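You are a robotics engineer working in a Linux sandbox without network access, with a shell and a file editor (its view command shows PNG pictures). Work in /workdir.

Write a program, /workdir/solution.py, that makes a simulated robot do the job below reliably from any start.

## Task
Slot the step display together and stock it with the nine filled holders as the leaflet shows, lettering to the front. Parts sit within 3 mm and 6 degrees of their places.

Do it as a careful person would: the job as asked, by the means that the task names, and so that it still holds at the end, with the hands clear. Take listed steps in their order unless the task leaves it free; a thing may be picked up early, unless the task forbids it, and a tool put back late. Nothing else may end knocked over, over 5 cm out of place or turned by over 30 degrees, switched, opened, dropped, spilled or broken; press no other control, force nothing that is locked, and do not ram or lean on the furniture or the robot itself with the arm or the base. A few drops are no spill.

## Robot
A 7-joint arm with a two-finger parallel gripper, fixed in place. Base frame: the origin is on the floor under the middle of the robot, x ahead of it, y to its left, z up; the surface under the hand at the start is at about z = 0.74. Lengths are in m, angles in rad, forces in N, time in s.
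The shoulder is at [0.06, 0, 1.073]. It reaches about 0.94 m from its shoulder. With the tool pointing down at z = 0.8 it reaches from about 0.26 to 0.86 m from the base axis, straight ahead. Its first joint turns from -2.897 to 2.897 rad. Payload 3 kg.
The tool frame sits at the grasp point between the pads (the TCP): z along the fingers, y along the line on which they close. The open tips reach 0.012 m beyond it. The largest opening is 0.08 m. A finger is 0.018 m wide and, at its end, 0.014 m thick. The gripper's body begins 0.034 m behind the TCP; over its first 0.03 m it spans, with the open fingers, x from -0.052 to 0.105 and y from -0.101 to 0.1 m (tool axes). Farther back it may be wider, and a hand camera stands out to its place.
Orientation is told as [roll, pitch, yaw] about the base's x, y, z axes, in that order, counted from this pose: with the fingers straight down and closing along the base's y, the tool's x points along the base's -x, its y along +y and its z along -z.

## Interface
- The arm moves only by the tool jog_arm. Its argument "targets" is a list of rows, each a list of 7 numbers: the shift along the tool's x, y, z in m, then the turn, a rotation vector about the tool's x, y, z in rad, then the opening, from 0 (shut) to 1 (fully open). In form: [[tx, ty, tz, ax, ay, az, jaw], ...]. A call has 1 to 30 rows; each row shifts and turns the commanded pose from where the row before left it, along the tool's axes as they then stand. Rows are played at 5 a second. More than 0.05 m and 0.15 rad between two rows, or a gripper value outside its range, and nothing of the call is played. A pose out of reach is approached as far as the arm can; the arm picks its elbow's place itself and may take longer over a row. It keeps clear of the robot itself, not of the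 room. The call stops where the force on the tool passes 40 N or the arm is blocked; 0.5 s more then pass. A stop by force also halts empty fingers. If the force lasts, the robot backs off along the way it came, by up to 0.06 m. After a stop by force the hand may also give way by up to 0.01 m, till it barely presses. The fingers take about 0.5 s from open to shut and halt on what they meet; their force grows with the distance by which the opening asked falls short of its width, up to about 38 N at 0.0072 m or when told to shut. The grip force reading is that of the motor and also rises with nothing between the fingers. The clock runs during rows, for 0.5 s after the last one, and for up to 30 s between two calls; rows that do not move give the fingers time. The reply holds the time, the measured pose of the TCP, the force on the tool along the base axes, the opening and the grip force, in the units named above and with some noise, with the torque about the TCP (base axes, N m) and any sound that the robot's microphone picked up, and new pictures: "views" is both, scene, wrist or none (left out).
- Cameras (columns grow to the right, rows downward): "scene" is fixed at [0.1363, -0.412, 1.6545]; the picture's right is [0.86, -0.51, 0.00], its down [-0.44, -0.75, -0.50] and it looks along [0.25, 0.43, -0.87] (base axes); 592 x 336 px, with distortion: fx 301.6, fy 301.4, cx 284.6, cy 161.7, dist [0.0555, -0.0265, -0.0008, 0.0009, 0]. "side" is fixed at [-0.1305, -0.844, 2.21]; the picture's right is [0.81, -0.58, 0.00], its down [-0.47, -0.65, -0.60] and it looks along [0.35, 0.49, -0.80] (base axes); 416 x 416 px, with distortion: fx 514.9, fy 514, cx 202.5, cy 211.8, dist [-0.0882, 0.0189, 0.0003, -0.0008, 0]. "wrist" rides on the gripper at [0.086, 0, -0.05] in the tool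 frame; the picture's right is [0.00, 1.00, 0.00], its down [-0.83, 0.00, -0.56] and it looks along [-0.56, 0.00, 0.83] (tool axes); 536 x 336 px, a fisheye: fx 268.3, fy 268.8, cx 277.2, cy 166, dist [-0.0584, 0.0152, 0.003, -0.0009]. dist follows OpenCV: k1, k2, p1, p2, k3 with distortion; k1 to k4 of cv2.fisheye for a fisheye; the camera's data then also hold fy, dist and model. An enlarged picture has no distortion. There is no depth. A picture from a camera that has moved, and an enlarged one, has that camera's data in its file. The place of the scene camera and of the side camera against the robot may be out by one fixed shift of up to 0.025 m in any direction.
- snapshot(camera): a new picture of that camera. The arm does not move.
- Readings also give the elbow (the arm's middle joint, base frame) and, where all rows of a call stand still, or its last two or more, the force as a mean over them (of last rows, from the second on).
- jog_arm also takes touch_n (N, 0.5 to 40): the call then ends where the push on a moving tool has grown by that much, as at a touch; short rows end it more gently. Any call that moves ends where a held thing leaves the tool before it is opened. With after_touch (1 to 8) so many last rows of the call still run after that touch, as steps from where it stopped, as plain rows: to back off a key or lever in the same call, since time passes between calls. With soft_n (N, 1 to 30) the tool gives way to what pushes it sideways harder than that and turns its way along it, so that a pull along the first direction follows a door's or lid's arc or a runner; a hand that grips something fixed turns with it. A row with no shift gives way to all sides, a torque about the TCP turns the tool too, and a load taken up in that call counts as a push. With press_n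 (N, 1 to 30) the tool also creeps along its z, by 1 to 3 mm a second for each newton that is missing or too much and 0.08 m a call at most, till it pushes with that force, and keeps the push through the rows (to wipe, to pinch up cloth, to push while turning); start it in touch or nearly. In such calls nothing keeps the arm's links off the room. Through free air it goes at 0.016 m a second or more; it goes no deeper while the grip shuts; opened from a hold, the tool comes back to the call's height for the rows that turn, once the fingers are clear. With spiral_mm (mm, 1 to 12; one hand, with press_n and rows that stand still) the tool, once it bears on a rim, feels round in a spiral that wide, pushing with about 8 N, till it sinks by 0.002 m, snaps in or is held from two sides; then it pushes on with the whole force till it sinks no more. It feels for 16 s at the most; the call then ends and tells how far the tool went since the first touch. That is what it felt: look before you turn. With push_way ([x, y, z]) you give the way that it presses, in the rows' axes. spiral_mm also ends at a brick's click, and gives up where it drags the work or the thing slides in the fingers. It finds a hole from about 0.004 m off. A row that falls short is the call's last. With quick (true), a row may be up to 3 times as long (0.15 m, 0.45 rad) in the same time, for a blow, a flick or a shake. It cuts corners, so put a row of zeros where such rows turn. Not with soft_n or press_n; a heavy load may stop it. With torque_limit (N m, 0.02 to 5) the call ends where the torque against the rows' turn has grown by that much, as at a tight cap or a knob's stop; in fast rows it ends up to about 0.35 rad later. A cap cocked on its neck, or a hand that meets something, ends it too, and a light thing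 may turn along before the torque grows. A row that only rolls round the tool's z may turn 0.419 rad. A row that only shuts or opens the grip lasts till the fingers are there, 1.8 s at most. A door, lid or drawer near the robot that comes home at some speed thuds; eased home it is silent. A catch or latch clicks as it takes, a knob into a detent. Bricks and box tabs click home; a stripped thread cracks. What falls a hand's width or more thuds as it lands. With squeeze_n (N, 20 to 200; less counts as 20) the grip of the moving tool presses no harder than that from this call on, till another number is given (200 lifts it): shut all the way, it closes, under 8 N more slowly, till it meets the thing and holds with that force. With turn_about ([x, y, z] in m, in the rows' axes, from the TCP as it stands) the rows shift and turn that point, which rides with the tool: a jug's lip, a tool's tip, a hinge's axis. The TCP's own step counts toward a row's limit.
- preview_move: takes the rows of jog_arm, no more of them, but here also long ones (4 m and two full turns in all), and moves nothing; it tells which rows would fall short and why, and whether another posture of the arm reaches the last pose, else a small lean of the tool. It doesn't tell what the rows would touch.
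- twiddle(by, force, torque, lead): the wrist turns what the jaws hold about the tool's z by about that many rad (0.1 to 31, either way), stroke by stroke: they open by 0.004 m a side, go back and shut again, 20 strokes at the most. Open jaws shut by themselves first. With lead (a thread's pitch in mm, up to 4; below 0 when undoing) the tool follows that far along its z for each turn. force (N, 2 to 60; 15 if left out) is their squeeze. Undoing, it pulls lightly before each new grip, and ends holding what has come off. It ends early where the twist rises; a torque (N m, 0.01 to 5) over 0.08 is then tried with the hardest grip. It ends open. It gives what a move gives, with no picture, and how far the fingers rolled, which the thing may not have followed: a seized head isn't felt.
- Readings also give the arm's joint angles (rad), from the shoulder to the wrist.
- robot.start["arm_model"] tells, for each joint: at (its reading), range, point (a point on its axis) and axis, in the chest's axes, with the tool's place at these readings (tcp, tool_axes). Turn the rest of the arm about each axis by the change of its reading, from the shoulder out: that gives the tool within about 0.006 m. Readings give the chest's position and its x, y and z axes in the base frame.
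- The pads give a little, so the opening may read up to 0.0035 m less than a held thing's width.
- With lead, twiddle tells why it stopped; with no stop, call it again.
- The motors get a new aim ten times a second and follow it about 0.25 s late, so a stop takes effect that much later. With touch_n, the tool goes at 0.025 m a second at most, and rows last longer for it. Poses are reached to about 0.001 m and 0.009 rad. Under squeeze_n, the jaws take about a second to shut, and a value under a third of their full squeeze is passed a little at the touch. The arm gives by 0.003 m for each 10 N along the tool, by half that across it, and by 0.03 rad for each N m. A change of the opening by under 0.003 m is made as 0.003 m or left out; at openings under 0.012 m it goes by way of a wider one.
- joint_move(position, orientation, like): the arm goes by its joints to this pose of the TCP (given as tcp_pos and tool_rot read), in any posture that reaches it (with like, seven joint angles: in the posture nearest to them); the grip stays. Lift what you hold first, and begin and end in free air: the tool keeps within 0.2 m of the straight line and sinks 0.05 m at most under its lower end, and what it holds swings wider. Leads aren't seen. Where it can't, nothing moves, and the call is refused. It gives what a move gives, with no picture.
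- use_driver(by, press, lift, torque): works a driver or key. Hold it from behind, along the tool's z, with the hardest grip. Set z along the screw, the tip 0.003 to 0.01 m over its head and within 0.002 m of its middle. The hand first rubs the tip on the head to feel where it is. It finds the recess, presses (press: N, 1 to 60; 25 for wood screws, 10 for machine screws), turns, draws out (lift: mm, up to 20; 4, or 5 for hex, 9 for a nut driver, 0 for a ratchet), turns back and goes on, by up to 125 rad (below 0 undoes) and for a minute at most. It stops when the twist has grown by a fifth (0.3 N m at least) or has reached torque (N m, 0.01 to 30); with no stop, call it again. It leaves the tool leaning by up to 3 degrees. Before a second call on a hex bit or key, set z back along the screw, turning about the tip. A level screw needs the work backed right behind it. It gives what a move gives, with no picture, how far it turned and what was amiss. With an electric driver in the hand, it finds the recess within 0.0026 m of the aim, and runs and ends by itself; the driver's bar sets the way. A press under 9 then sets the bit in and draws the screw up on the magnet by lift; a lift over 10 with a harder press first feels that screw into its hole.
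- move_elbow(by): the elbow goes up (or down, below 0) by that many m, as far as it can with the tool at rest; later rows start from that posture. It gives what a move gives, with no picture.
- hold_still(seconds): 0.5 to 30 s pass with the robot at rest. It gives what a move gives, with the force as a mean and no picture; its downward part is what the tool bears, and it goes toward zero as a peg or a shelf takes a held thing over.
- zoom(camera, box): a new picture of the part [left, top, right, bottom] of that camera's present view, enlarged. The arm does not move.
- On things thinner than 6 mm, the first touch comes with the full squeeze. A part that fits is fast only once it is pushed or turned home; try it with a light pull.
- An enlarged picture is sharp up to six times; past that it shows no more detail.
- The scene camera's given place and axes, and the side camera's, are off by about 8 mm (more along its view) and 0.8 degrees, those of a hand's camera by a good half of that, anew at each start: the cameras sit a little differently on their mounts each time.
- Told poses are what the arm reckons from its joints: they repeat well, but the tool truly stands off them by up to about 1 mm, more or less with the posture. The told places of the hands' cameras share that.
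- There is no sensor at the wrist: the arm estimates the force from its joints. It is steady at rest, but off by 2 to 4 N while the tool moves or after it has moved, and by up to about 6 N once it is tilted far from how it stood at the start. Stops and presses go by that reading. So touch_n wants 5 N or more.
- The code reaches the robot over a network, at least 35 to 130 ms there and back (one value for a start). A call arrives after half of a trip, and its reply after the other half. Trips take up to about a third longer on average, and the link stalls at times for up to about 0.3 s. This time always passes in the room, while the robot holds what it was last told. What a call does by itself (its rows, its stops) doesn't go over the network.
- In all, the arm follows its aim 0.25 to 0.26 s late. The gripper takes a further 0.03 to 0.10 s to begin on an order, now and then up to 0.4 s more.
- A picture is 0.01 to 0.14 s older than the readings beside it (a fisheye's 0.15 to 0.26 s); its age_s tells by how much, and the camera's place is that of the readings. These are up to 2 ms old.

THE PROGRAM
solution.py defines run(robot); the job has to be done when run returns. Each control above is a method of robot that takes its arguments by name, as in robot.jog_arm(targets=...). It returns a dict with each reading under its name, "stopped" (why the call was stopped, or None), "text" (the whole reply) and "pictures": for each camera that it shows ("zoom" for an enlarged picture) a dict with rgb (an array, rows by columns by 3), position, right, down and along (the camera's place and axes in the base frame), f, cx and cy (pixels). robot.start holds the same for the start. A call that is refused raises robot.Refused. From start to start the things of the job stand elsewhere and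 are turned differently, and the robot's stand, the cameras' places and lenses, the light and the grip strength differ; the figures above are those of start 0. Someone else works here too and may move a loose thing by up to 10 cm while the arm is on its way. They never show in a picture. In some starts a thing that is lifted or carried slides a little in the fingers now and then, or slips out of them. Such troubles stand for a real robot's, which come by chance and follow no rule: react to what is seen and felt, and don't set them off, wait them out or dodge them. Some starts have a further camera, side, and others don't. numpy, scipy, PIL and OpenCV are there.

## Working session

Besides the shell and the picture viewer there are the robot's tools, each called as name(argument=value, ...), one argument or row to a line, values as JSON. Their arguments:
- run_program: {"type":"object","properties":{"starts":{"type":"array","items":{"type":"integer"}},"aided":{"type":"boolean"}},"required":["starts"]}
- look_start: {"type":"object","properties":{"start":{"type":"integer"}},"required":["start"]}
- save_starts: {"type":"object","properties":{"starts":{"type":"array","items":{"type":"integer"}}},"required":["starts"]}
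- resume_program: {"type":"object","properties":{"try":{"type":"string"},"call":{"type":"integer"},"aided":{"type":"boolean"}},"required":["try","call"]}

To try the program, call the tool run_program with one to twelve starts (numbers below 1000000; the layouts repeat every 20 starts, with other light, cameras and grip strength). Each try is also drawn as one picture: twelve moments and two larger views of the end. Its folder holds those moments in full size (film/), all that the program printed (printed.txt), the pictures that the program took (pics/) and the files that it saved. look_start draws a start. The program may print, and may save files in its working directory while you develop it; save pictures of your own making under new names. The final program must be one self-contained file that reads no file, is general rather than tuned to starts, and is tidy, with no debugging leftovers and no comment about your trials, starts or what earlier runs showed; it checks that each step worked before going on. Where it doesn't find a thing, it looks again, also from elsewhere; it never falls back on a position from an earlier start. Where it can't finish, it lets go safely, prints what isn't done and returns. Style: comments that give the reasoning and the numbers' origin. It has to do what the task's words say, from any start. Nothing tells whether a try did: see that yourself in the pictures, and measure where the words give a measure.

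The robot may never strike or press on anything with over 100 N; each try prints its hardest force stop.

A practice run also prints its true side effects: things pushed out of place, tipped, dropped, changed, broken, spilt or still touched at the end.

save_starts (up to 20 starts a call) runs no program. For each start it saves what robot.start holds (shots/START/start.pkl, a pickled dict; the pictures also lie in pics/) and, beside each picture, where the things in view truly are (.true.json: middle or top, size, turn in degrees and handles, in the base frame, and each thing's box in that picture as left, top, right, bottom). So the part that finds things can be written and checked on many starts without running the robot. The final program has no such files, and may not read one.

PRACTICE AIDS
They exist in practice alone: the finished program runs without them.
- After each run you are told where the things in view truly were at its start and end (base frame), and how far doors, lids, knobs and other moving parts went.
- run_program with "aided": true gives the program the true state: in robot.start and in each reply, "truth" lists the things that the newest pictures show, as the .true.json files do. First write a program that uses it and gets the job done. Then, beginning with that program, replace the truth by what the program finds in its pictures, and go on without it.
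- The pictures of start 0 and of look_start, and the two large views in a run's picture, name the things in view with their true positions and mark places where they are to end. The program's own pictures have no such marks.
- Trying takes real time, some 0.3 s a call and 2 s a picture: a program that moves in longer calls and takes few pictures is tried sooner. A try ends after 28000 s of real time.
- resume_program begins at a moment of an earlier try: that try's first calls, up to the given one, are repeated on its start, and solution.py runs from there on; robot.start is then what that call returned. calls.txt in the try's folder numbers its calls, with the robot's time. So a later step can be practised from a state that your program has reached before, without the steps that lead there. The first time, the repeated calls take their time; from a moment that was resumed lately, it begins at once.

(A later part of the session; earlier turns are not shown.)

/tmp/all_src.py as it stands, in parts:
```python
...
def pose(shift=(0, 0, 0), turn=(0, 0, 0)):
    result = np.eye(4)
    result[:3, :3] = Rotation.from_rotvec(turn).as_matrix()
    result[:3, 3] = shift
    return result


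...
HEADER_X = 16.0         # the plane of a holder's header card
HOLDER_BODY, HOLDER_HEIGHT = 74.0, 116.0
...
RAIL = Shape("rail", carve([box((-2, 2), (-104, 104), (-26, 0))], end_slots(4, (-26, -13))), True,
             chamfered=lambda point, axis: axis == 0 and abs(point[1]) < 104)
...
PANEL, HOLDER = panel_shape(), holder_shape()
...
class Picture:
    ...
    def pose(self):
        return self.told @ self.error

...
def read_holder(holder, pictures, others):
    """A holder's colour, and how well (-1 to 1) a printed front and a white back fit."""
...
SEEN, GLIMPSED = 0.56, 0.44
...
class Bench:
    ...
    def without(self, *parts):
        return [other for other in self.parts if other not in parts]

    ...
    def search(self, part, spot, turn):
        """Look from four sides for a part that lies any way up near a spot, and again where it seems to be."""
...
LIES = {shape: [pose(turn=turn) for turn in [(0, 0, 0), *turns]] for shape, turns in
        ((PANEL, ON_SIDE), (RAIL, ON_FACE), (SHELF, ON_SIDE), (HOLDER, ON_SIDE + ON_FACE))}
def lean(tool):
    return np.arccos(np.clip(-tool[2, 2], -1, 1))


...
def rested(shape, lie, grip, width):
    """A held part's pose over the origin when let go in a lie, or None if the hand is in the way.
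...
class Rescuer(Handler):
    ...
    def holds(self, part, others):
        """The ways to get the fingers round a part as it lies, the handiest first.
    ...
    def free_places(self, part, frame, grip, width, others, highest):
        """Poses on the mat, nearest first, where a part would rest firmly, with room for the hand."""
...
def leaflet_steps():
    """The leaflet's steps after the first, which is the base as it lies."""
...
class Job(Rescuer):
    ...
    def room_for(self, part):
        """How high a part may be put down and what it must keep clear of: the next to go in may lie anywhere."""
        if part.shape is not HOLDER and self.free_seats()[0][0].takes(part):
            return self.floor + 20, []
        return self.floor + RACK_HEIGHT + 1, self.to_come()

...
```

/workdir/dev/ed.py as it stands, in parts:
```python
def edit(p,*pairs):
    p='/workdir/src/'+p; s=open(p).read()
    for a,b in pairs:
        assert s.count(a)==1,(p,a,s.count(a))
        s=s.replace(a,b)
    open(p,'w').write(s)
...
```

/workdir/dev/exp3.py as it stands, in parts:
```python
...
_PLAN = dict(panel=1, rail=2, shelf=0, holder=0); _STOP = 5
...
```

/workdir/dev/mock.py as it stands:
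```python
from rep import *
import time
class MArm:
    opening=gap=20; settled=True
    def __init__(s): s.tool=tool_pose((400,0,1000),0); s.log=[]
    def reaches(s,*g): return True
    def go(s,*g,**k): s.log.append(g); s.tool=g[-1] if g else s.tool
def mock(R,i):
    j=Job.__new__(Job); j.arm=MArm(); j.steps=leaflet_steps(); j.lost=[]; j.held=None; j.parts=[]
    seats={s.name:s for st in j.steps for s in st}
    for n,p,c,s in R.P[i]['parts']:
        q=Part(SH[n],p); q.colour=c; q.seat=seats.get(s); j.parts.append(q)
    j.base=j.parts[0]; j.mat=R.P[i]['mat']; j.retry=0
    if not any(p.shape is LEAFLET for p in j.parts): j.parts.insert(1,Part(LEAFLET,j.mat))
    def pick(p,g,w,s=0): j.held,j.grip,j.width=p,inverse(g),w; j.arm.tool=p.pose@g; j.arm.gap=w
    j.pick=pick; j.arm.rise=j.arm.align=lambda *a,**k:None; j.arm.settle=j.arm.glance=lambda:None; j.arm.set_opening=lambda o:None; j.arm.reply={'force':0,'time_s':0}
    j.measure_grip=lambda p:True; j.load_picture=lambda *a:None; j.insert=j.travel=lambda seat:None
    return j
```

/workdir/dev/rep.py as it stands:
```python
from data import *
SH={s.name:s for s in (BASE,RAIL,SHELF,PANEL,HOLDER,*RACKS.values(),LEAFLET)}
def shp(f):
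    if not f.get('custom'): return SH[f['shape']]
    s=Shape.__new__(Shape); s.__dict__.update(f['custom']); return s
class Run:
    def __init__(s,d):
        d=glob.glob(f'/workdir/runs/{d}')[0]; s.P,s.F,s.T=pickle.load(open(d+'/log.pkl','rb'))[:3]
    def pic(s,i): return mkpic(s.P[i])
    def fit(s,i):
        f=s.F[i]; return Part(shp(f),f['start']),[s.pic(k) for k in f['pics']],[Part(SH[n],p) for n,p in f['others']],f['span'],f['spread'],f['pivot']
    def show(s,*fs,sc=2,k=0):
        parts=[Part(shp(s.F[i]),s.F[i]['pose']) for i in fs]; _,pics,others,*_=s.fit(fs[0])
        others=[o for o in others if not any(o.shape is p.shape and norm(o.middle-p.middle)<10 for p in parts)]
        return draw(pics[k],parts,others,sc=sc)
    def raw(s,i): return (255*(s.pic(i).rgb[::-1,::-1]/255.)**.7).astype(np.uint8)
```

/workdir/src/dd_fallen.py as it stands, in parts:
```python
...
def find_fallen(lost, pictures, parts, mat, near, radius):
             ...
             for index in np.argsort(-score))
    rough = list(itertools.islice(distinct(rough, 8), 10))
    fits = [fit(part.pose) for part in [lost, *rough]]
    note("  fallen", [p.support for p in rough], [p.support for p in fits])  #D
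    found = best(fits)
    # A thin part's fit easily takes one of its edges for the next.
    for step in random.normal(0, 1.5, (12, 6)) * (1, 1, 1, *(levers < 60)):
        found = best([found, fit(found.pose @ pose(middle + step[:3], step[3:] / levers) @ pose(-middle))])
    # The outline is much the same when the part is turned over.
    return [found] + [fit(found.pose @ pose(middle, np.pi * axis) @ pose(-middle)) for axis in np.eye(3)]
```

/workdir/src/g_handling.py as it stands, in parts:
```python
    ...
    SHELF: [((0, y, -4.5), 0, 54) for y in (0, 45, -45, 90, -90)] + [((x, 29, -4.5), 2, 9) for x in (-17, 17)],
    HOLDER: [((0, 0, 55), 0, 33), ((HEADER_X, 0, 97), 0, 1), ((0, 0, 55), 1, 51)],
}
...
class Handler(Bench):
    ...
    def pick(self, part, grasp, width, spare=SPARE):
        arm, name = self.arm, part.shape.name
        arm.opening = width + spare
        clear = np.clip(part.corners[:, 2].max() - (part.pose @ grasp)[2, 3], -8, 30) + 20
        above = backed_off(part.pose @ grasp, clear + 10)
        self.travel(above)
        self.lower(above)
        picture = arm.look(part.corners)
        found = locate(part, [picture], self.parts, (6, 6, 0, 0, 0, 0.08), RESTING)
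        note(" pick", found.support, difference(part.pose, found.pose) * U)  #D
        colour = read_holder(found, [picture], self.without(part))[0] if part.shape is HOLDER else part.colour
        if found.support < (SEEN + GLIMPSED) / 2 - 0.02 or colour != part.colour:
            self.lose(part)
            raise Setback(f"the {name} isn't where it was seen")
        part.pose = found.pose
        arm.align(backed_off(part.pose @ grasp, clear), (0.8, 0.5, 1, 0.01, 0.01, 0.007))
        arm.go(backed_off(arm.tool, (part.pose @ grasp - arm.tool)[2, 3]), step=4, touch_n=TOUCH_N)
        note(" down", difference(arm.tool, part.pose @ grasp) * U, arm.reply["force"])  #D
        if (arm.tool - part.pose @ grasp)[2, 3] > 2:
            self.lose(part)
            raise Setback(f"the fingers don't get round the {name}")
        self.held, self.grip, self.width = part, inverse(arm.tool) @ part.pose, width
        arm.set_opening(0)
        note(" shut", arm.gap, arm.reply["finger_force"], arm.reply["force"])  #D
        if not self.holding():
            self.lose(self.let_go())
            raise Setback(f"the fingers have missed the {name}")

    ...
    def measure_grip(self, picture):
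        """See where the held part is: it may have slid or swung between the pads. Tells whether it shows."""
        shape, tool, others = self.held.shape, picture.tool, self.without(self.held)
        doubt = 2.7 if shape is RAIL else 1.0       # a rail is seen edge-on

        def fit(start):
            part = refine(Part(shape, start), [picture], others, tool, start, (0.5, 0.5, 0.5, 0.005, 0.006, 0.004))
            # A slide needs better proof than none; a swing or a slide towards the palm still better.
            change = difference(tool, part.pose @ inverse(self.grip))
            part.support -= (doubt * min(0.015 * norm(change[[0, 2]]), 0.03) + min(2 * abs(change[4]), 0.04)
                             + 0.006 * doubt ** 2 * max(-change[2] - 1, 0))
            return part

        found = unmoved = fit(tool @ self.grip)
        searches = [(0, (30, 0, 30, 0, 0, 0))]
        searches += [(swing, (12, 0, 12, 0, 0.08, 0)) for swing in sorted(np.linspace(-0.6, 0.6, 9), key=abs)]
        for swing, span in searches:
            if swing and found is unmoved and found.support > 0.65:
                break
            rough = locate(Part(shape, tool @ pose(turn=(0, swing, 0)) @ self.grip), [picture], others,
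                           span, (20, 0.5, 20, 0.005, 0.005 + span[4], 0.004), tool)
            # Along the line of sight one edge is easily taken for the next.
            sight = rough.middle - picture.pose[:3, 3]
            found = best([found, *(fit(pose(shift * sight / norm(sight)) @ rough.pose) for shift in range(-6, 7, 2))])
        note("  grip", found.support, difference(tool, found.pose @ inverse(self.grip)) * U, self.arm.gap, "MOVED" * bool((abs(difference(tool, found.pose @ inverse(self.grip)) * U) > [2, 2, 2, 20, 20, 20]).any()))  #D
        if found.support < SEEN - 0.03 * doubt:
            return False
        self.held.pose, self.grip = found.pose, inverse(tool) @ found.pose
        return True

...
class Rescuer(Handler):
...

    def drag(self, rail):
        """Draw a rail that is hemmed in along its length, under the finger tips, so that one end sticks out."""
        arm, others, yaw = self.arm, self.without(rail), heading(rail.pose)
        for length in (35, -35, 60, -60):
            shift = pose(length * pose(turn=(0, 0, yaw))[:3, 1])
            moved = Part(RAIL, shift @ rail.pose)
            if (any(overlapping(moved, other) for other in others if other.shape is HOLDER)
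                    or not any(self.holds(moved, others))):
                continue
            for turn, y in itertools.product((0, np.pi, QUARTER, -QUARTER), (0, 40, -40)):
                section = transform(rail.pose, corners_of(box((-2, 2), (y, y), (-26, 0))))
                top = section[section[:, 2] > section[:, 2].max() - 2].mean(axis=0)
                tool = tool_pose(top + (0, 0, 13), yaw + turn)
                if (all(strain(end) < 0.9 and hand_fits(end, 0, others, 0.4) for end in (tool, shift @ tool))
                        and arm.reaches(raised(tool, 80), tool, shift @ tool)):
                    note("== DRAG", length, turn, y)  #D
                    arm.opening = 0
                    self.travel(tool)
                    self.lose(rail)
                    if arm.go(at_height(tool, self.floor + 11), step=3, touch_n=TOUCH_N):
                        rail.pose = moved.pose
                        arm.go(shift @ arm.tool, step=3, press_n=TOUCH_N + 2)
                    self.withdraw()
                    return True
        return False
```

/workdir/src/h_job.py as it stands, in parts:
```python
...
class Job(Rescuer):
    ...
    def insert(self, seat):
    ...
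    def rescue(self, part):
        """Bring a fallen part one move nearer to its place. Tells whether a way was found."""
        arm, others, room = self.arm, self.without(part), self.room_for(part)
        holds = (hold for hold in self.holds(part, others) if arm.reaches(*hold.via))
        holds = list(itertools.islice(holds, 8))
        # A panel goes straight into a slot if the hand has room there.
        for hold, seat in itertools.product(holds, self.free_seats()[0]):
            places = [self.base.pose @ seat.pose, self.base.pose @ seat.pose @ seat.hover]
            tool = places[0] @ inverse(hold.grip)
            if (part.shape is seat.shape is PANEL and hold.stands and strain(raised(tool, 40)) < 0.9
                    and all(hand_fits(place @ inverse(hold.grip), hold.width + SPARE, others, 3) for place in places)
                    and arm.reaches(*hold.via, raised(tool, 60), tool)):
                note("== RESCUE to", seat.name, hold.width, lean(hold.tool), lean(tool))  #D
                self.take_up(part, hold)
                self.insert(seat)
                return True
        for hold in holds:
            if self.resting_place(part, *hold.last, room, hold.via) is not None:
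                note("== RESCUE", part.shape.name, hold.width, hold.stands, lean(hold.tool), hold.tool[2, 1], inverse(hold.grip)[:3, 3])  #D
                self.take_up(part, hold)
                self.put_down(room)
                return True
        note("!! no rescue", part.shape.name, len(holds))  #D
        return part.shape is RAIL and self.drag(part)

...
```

```bash
cd /workdir && for d in 016_start1205 016_start52307 017_start4204 017_start5309 017_start7514 017_start9718; do echo "--- $d"; grep -E "==|!!" runs/$d/log.txt | grep -B1 -A2 "!!" | grep -v "^--" | cut -c1-120 | head -14; done
```

```text
--- 016_start1205
c76 p19 f63 == left side panel 126.90
c111 p27 f87 !! SETBACK no part for the front rail is in sight and in reach
c138 p36 f114 !! SETBACK no part for the front rail is in sight and in reach
c172 p47 f145 !! SETBACK no part for the front rail is in sight and in reach
--- 016_start52307
c73 p19 f105 == left side panel 140.90
c113 p27 f113 !! SETBACK no part for the front rail is in sight and in reach
c140 p36 f156 !! SETBACK no part for the front rail is in sight and in reach
c174 p47 f217 !! SETBACK no part for the front rail is in sight and in reach
--- 017_start4204
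c480 p110 f413 == pink holder (front right) 821.50
c491 p112 f424 !! {'heard': 'thud'}
c491 p112 f424 !! jog_arm stopped in row 12: the held thing left the tool; the commanded pose is now the measured one
c491 p112 f424 !! SETBACK stopped in row 12: the held thing left the tool
c512 p119 f427 == pink holder (front right) 871.40
--- 017_start5309
c175 p44 f192 == back shelf 294.30
c183 p45 f193 !! jog_arm stopped in row 1: the force on the tool passed its limit at 40 N (the readings are from after t
c183 p45 f193 !! SETBACK stopped in row 1: the force on the tool passed its limit at 40 N (the readings are from after t
c199 p50 f193 !! jog_arm stopped in row 5: the held thing left the tool; the commanded pose is now the measured one
c199 p50 f193 !! SETBACK stopped in row 5: the held thing left the tool
c226 p59 f214 == back shelf 356.20
c237 p61 f225 !! jog_arm stopped in row 9: the held thing left the tool; the commanded pose is now the measured one
c237 p61 f225 !! SETBACK stopped in row 9: the held thing left the tool
--- 017_start7514
c330 p68 f293 == front shelf 522.60
c341 p70 f304 !! jog_arm stopped in row 4: the held thing left the tool; the commanded pose is now the measured one
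c341 p70 f304 !! SETBACK stopped in row 4: the held thing left the tool
c362 p77 f324 == front shelf 566.60
c373 p79 f327 !! {'heard': 'thud'}
c373 p79 f327 !! jog_arm stopped in row 6: the held thing left the tool; the commanded pose is now the measured one
c373 p79 f327 !! SETBACK stopped in row 6: the held thing left the tool
c400 p88 f347 == front shelf 627.90
c411 p90 f350 !! jog_arm stopped in row 4: the held thing left the tool; the commanded pose is now the measured one
c411 p90 f350 !! SETBACK stopped in row 4: the held thing left the tool
--- 017_start9718
c67 p19 f81 == left side panel 125.50
c80 p22 f102 !! SETBACK the side panel isn't held as it should be
c82 p23 f102 !! jog_arm stopped in row 15: the held thing left the tool; the commanded pose is now the measured one
c102 p29 f155 !! SETBACK no part for the left side panel is in sight and in reach
c128 p38 f205 !! SETBACK no part for the left side panel is in sight and in reach
```

```bash
cd /workdir && cat > /tmp/s.py <<'E'
import glob,re
for d in sorted(glob.glob('/workdir/runs/01[67]_*')+glob.glob('/workdir/runs/02*')):
    out=[];n=0;cur=''
    for l in open(d+'/log.txt'):
        if '==' in l: n+=1; cur=l.split('== ')[1][:14].strip(); k=0
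        m=re.search(r'grip ([\d.]+) \[(.*?)\]',l)
        if m:
            v=[float(x) for x in m[2].split()]; k=k+1 if n else 0
            if (abs(v[2])>2.5 or abs(v[0])>2.5 or abs(v[4])>25): out.append(f'{n}.{k} {cur} s{m[1]} x{v[0]:.0f} z{v[2]:.0f} r{v[4]:.0f}')
        if 'jog_arm' in l and 'left the tool' in l: out.append(f'{n} {cur} DROP')
    print(d[14:],n,'|'.join(out)[:400])
E
python3 /tmp/s.py
```

```text
016_start103 17 3.1 front rail 277 s0.84 x1 z-2 r-65|3.4 front rail 277 s0.80 x-0 z2 r-32
016_start116 2 
016_start1205 2 2.2 left side pane s0.71 x-7 z13 r-91|2.3 left side pane s0.83 x-5 z5 r93
016_start52307 2 
017_start10819 18 
017_start11920 19 
017_start2001 18 
017_start3102 17 
017_start4204 18 17 pink holder (f DROP
017_start5309 7 6 back shelf 294 DROP|7 back shelf 356 DROP
017_start6412 17 
017_start7514 10 3.1 front rail 169 s0.74 x0 z-3 r-0|4.2 middle rail 29 s0.77 x0 z0 r66|7.2 middle shelf 4 s0.71 x0 z3 r-9|8 front shelf 52 DROP|9 front shelf 56 DROP|10 front shelf 62 DROP
017_start8615 17 9.2 yellow holder s0.79 x0 z6 r2
017_start9718 2 2.2 left side pane s0.31 x-3 z16 r-621|2 left side pane DROP
020_start1 14 2.1 DROP panel 32 s0.82 x-3 z21 r1|2 DROP panel 32 DROP
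020_start10 13 
020_start13 6 
020_start2 8 
020_start4 6 2.1 DROP panel 16 s0.77 x11 z28 r3|4.5 left side pane s0.84 x-0 z-0 r31
020_start7 13 
021_start1 1 
021_start10 0 
021_start13 1 
021_start2 6 3.1 RESCUE holder s0.51 x0 z2 r146|3.2 RESCUE holder s0.51 x-10 z-0 r-278
021_start4 3 
021_start7 1 
```

```bash
cd /workdir && for s in 1 7 10 13; do echo "-- $s"; grep -E "preview|no rescue" runs/021_start$s/log.txt | cut -c1-150 | awk '{k=$2 $5 $6 $7; if(k!=p)print; p=k}' | head -12; done; cat > /tmp/t2.py <<'E'
from mock import *
for name,i in (('021_start1',43),('021_start10',33),('021_start2',80)):
    R=Run(name); j=mock(R,i)
    for part in [p for p in j.loose if p.tilt>.05]:
        steps=leaflet_steps(); j.steps=steps[1:] if part.shape is RAIL else steps[3:]
        room=j.room_for(part); others=j.without(part)
        hs=list(j.holds(part,others)); print(name,part.shape.name,part.pose[2,:3].round(2),len(hs),[(h.width,h.stands,round(lean(h.tool),2)) for h in hs[:8]])
        for h in hs[:2]:
            for lie in LIES[part.shape]:
                f=rested(part.shape,lie,*h.last)
                if f is not None: print('  ',lie[2,:3].round(),len(j.free_places(part,f,*h.last,others+room[1],room[0])))
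E
dev/py /tmp/t2.py
```

```text
-- 1
c79 p22 f96    preview every row is in reach
c120 p32 f137    preview every row is in reach
c168 p42 f178    preview every row is in reach
c173 p42 f178 !! no rescue rail 6
c212 p51 f215    preview every row is in reach
c219 p51 f215 !! no rescue holder 8
c219 p51 f215 real time 780.08 {'hold_still': 55.87903809547424, 'snapshot': 3.225311517715454, 'jog_arm': 323.4078884124756, 'zoom': 72.2064695358276
-- 7
c79 p22 f113    preview every row is in reach
c147 p39 f202    preview every row is in reach
c154 p39 f202 !! no rescue holder 8
c154 p39 f202 real time 554.96 {'hold_still': 42.53832817077637, 'snapshot': 4.038594961166382, 'jog_arm': 227.21155762672424, 'zoom': 52.376066446304
-- 10
c122 p32 f152    preview every row is in reach
c129 p32 f152 !! no rescue holder 8
c168 p41 f197 !! no rescue rail 0
c205 p50 f234 !! no rescue holder 0
c205 p50 f234 real time 702.04 {'hold_still': 51.454514026641846, 'snapshot': 3.024690866470337, 'jog_arm': 317.3764457702637, 'zoom': 63.095260143280
-- 13
c122 p32 f147    preview every row is in reach
c130 p32 f147    preview would fall short: row 18, 19 (row 18: the arm would meet the robot's body; short by 0.005 m and 0.175 rad; another posture of
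c131 p32 f147    preview every row is in reach
c143 p34 f158    preview would fall short: row 16, 17, 18 (row 16: the arm would meet the robot's body; short by 0.003 m and 0.07 rad; another posture
c144 p34 f158    preview every row is in reach
c214 p52 f242 !! no rescue rail 0
c253 p61 f278    preview every row is in reach
c260 p61 f278 !! no rescue holder 8
c260 p61 f278 real time 891.48 {'hold_still': 65.50950694084167, 'snapshot': 3.772624969482422, 'jog_arm': 404.56338596343994, 'zoom': 80.430912494659
021_start1 rail [ 1. -0. -0.] 6 [(26, False, np.float64(0.0)), (26, False, np.float64(0.15)), (26, False, np.float64(0.15)), (26, False, np.float64(0.3)), (26, False, np.float64(0.3)), (26, False, np.float64(0.45))]
   [1. 0. 0.] 2
   [1. 0. 0.] 0
021_start1 rail [ 1.   -0.   -0.01] 76 [(26, True, np.float64(0.01)), (26, True, np.float64(0.01)), (26, True, np.float64(0.15)), (26, True, np.float64(0.15)), (26, True, np.float64(0.15)), (26, True, np.float64(0.15)), (26, False, np.float64(0.01)), (26, False, np.float64(0.01))]
   [0. 0. 1.] 0
   [0. 0. 1.] 0
021_start10 rail [-1. -0. -0.] 8 [(26, False, np.float64(0.0)), (26, False, np.float64(0.15)), (26, False, np.float64(0.15)), (26, False, np.float64(0.0)), (26, False, np.float64(0.15)), (26, False, np.float64(0.15)), (26, False, np.float64(0.3)), (26, False, np.float64(0.3))]
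   [-1.  0.  0.] 0
   [-1.  0.  0.] 0
021_start10 holder [ 1.   -0.07  0.05] 16 [(51, False, np.float64(0.07)), (51, False, np.float64(0.07)), (51, False, np.float64(0.0)), (51, False, np.float64(0.0)), (51, False, np.float64(0.17)), (51, False, np.float64(0.17)), (51, False, np.float64(0.17)), (51, False, np.float64(0.17))]
   [1. 0. 0.] 0
   [1. 0. 0.] 0
021_start2 rail [ 1. -0. -0.] 0 []
021_start2 rail [ 1. -0. -0.] 30 [(26, False, np.float64(0.0)), (26, False, np.float64(0.0)), (26, False, np.float64(0.0)), (26, False, np.float64(0.0)), (26, False, np.float64(0.15)), (26, False, np.float64(0.15)), (26, False, np.float64(0.0)), (26, False, np.float64(0.0))]
   [1. 0. 0.] 0
   [1. 0. 0.] 0
021_start2 holder [-1.    0.07 -0.01] 26 [(51, True, np.float64(0.31)), (51, True, np.float64(0.46)), (51, True, np.float64(0.3)), (51, True, np.float64(0.45)), (51, False, np.float64(0.07)), (51, False, np.float64(0.07)), (51, False, np.float64(0.0)), (51, False, np.float64(0.0))]
   [0. 0. 1.] 4
   [-1.  0.  0.] 0
   [0. 0. 1.] 14
   [-1.  0.  0.] 0
```

```bash
cd /workdir && cp -r src src_v2 && cat dev/ed.py && python3 - <<'E'
import sys; sys.path.insert(0,'dev')
from ed import *
s=open('src/g_handling.py').read()
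s=s[:s.index('    def drag(self, rail):')]+'\n'
open('src/g_handling.py','w').write(s)
edit('src/g_handling.py',
 ('HOLDER: [((0, 0, 55), 0, 33), ((HEADER_X, 0, 97), 0, 1), ((0, 0, 55), 1, 51)],',
  'HOLDER: [((0, 0, 55), 0, 33), ((HEADER_X, 0, 97), 0, 1), ((0, 0, 55), 1, 51), ((7, 0, 55), 1, 51)],'),
 ('''        colour = read_holder(found, [picture], self.without(part))[0] if part.shape is HOLDER else part.colour
        if found.support < (SEEN + GLIMPSED) / 2 - 0.02 or colour != part.colour:''',
  '''        mistaken = (part.shape is HOLDER and part.tilt < 0.5
                    and read_holder(found, [picture], self.without(part))[0] != part.colour)
        if found.support < GLIMPSED + 0.04 or mistaken:'''))
edit('src/dd_fallen.py',
 ('''    # The outline is much the same when the part is turned over.
    return [found] + [fit(found.pose @ pose(middle, np.pi * axis) @ pose(-middle)) for axis in np.eye(3)]''',
  '''    # The outline is much the same when the part's body is turned over.
    body = np.array([0, 0, HOLDER_BODY / 2]) if shape is HOLDER else middle
    return [found] + [fit(found.pose @ pose(body, np.pi * axis) @ pose(-body)) for axis in np.eye(3)]'''))
edit('src/h_job.py',('return part.shape is RAIL and self.drag(part)','return False'))
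E
cat > dev/plan.py <<'E'
_SEED = 0; _PLAN = dict(panel=0, rail=0, shelf=2, holder=3); _STOP = 17; _CALLS = 1100
_run3 = _run
def _run(robot):
    if int(robot.start['pictures']['wrist']['rgb'].sum()) % 3 == 0: _PLAN.update(shelf=0, holder=4)
    _run3(robot)
E
dev/mk.sh dev/log.py dev/exp3.py dev/plan.py && cat dev/data.py | head -20 && dev/py /tmp/t2.py | grep holder | cut -c1-200; cat dev/fake.py | head -30
```

```text
def edit(p,*pairs):
    p='/workdir/src/'+p; s=open(p).read()
    for a,b in pairs:
        assert s.count(a)==1,(p,a,s.count(a))
        s=s.replace(a,b)
    open(p,'w').write(s)
def span(p,first,last,new):
    p='/workdir/src/'+p; s=open(p).read(); i=s.index(first); j=s.index(last,i+1) if last else len(s)
    open(p,'w').write(s[:i]+new+s[j:])
import sys,glob,pickle,importlib.util,json
import numpy as np, cv2
np.set_printoptions(suppress=True,linewidth=200,precision=2)
sys.path.insert(0,'/workdir/dev')
from mont import mont
exec(compile(''.join(open(f).read() for f in sorted(glob.glob('/workdir/src/*.py'))),'/tmp/all_src.py','exec'))
open('/tmp/all_src.py','w').write(''.join(open(f).read() for f in sorted(glob.glob('/workdir/src/*.py'))))
def mkpic(d,err=None):
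    p=Picture.__new__(Picture); p.__dict__.update(d)
    if isinstance(p.rgb,bytes): p.rgb=cv2.imdecode(np.frombuffer(p.rgb,np.uint8),1)
    if err is not None: p.error=err
    return p
def load(i):
    K,L=pickle.load(open(f'/workdir/runs/008_start{i}/log.pkl','rb')); err=np.eye(4); D={}
    for t,d in L: D.setdefault(t,[]).append(mkpic(d,err))
    return K,D,err
S8=[0,1,3,6,8,10,13,16,17,19]
def note(*a): print(*[np.round(x,2) if isinstance(x,(list,tuple,np.ndarray,float,np.floating)) else x for x in a])
U=np.array([1,1,1,1e3,1e3,1e3])
def draw(p,parts,others=(),sc=2,flip=True):
021_start10 holder [ 1.   -0.07  0.05] 16 [(51, False, np.float64(0.07)), (51, False, np.float64(0.07)), (51, False, np.float64(0.0)), (51, False, np.float64(0.0)), (51, False, np.float64(0.17)), (51,
021_start2 holder [-1.    0.07 -0.01] 26 [(51, True, np.float64(0.31)), (51, True, np.float64(0.46)), (51, True, np.float64(0.3)), (51, True, np.float64(0.45)), (51, False, np.float64(0.07)), (51, Fal
# crude offline check for name errors
import subprocess,sys,ast,builtins
src=open('/workdir/solution.py').read(); t=ast.parse(src)
names={n.id for n in ast.walk(t) if isinstance(n,ast.Name) and isinstance(n.ctx,ast.Load)}
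defs={n.id for n in ast.walk(t) if isinstance(n,ast.Name) and not isinstance(n.ctx,ast.Load)}|{n.name for n in ast.walk(t) if isinstance(n,(ast.FunctionDef,ast.ClassDef,ast.ExceptHandler))}|{n.arg for n in ast.walk(t) if isinstance(n,ast.arg)}|{(a.asname or a.name) for n in ast.walk(t) if isinstance(n,(ast.Import,ast.ImportFrom)) for a in n.names}
print('undefined',names-defs-set(dir(builtins)))
attrs={n.attr for n in ast.walk(t) if isinstance(n,ast.Attribute)}
print('unused',{d for d in defs-names-attrs if d and not d.startswith('_')})Traceback (most recent call last):
  File "<stdin>", line 6, in <module>
  File "/workdir/dev/ed.py", line 2, in edit
    p='/workdir/src/'+p; s=open(p).read()
                           ~~~~^^^
FileNotFoundError: [Errno 2] No such file or directory: '/workdir/src/src/g_handling.py'
```

```bash
cd /workdir && python3 - <<'E'
import sys; sys.path.insert(0,'dev')
from ed import *
edit('g_handling.py',
 ('HOLDER: [((0, 0, 55), 0, 33), ((HEADER_X, 0, 97), 0, 1), ((0, 0, 55), 1, 51)],',
  'HOLDER: [((0, 0, 55), 0, 33), ((HEADER_X, 0, 97), 0, 1), ((0, 0, 55), 1, 51), ((7, 0, 55), 1, 51)],'),
 ('''        colour = read_holder(found, [picture], self.without(part))[0] if part.shape is HOLDER else part.colour
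        if found.support < (SEEN + GLIMPSED) / 2 - 0.02 or colour != part.colour:''',
  '''        mistaken = (part.shape is HOLDER and part.tilt < 0.5
                    and read_holder(found, [picture], self.without(part))[0] != part.colour)
        if found.support < GLIMPSED + 0.04 or mistaken:'''))
edit('dd_fallen.py',
 ('''    # The outline is much the same when the part is turned over.
    return [found] + [fit(found.pose @ pose(middle, np.pi * axis) @ pose(-middle)) for axis in np.eye(3)]''',
  '''    # The outline is much the same when the part's body is turned over.
    body = np.array([0, 0, HOLDER_BODY / 2]) if shape is HOLDER else middle
    return [found] + [fit(found.pose @ pose(body, np.pi * axis) @ pose(-body)) for axis in np.eye(3)]'''))
edit('h_job.py',('return part.shape is RAIL and self.drag(part)','return False'))
E
dev/mk.sh dev/log.py dev/exp3.py dev/plan.py; sed -i 's/round(lean(h.tool),2)/round(float(lean(h.tool)),2)/' /tmp/t2.py; dev/py /tmp/t2.py | grep holder | cut -c1-200; python3 dev/fake.py
```

```text
021_start10 holder [ 1.   -0.07  0.05] 42 [(51, True, 0.31), (51, True, 0.3), (51, False, 0.07), (51, False, 0.07), (51, False, 0.0), (51, False, 0.0), (51, False, 0.07), (51, False, 0.07)]
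021_start2 holder [-1.    0.07 -0.01] 44 [(51, True, 0.31), (51, True, 0.46), (51, True, 0.31), (51, True, 0.3), (51, True, 0.45), (51, True, 0.3), (51, False, 0.07), (51, False, 0.07)]
undefined set()
unused set()
```

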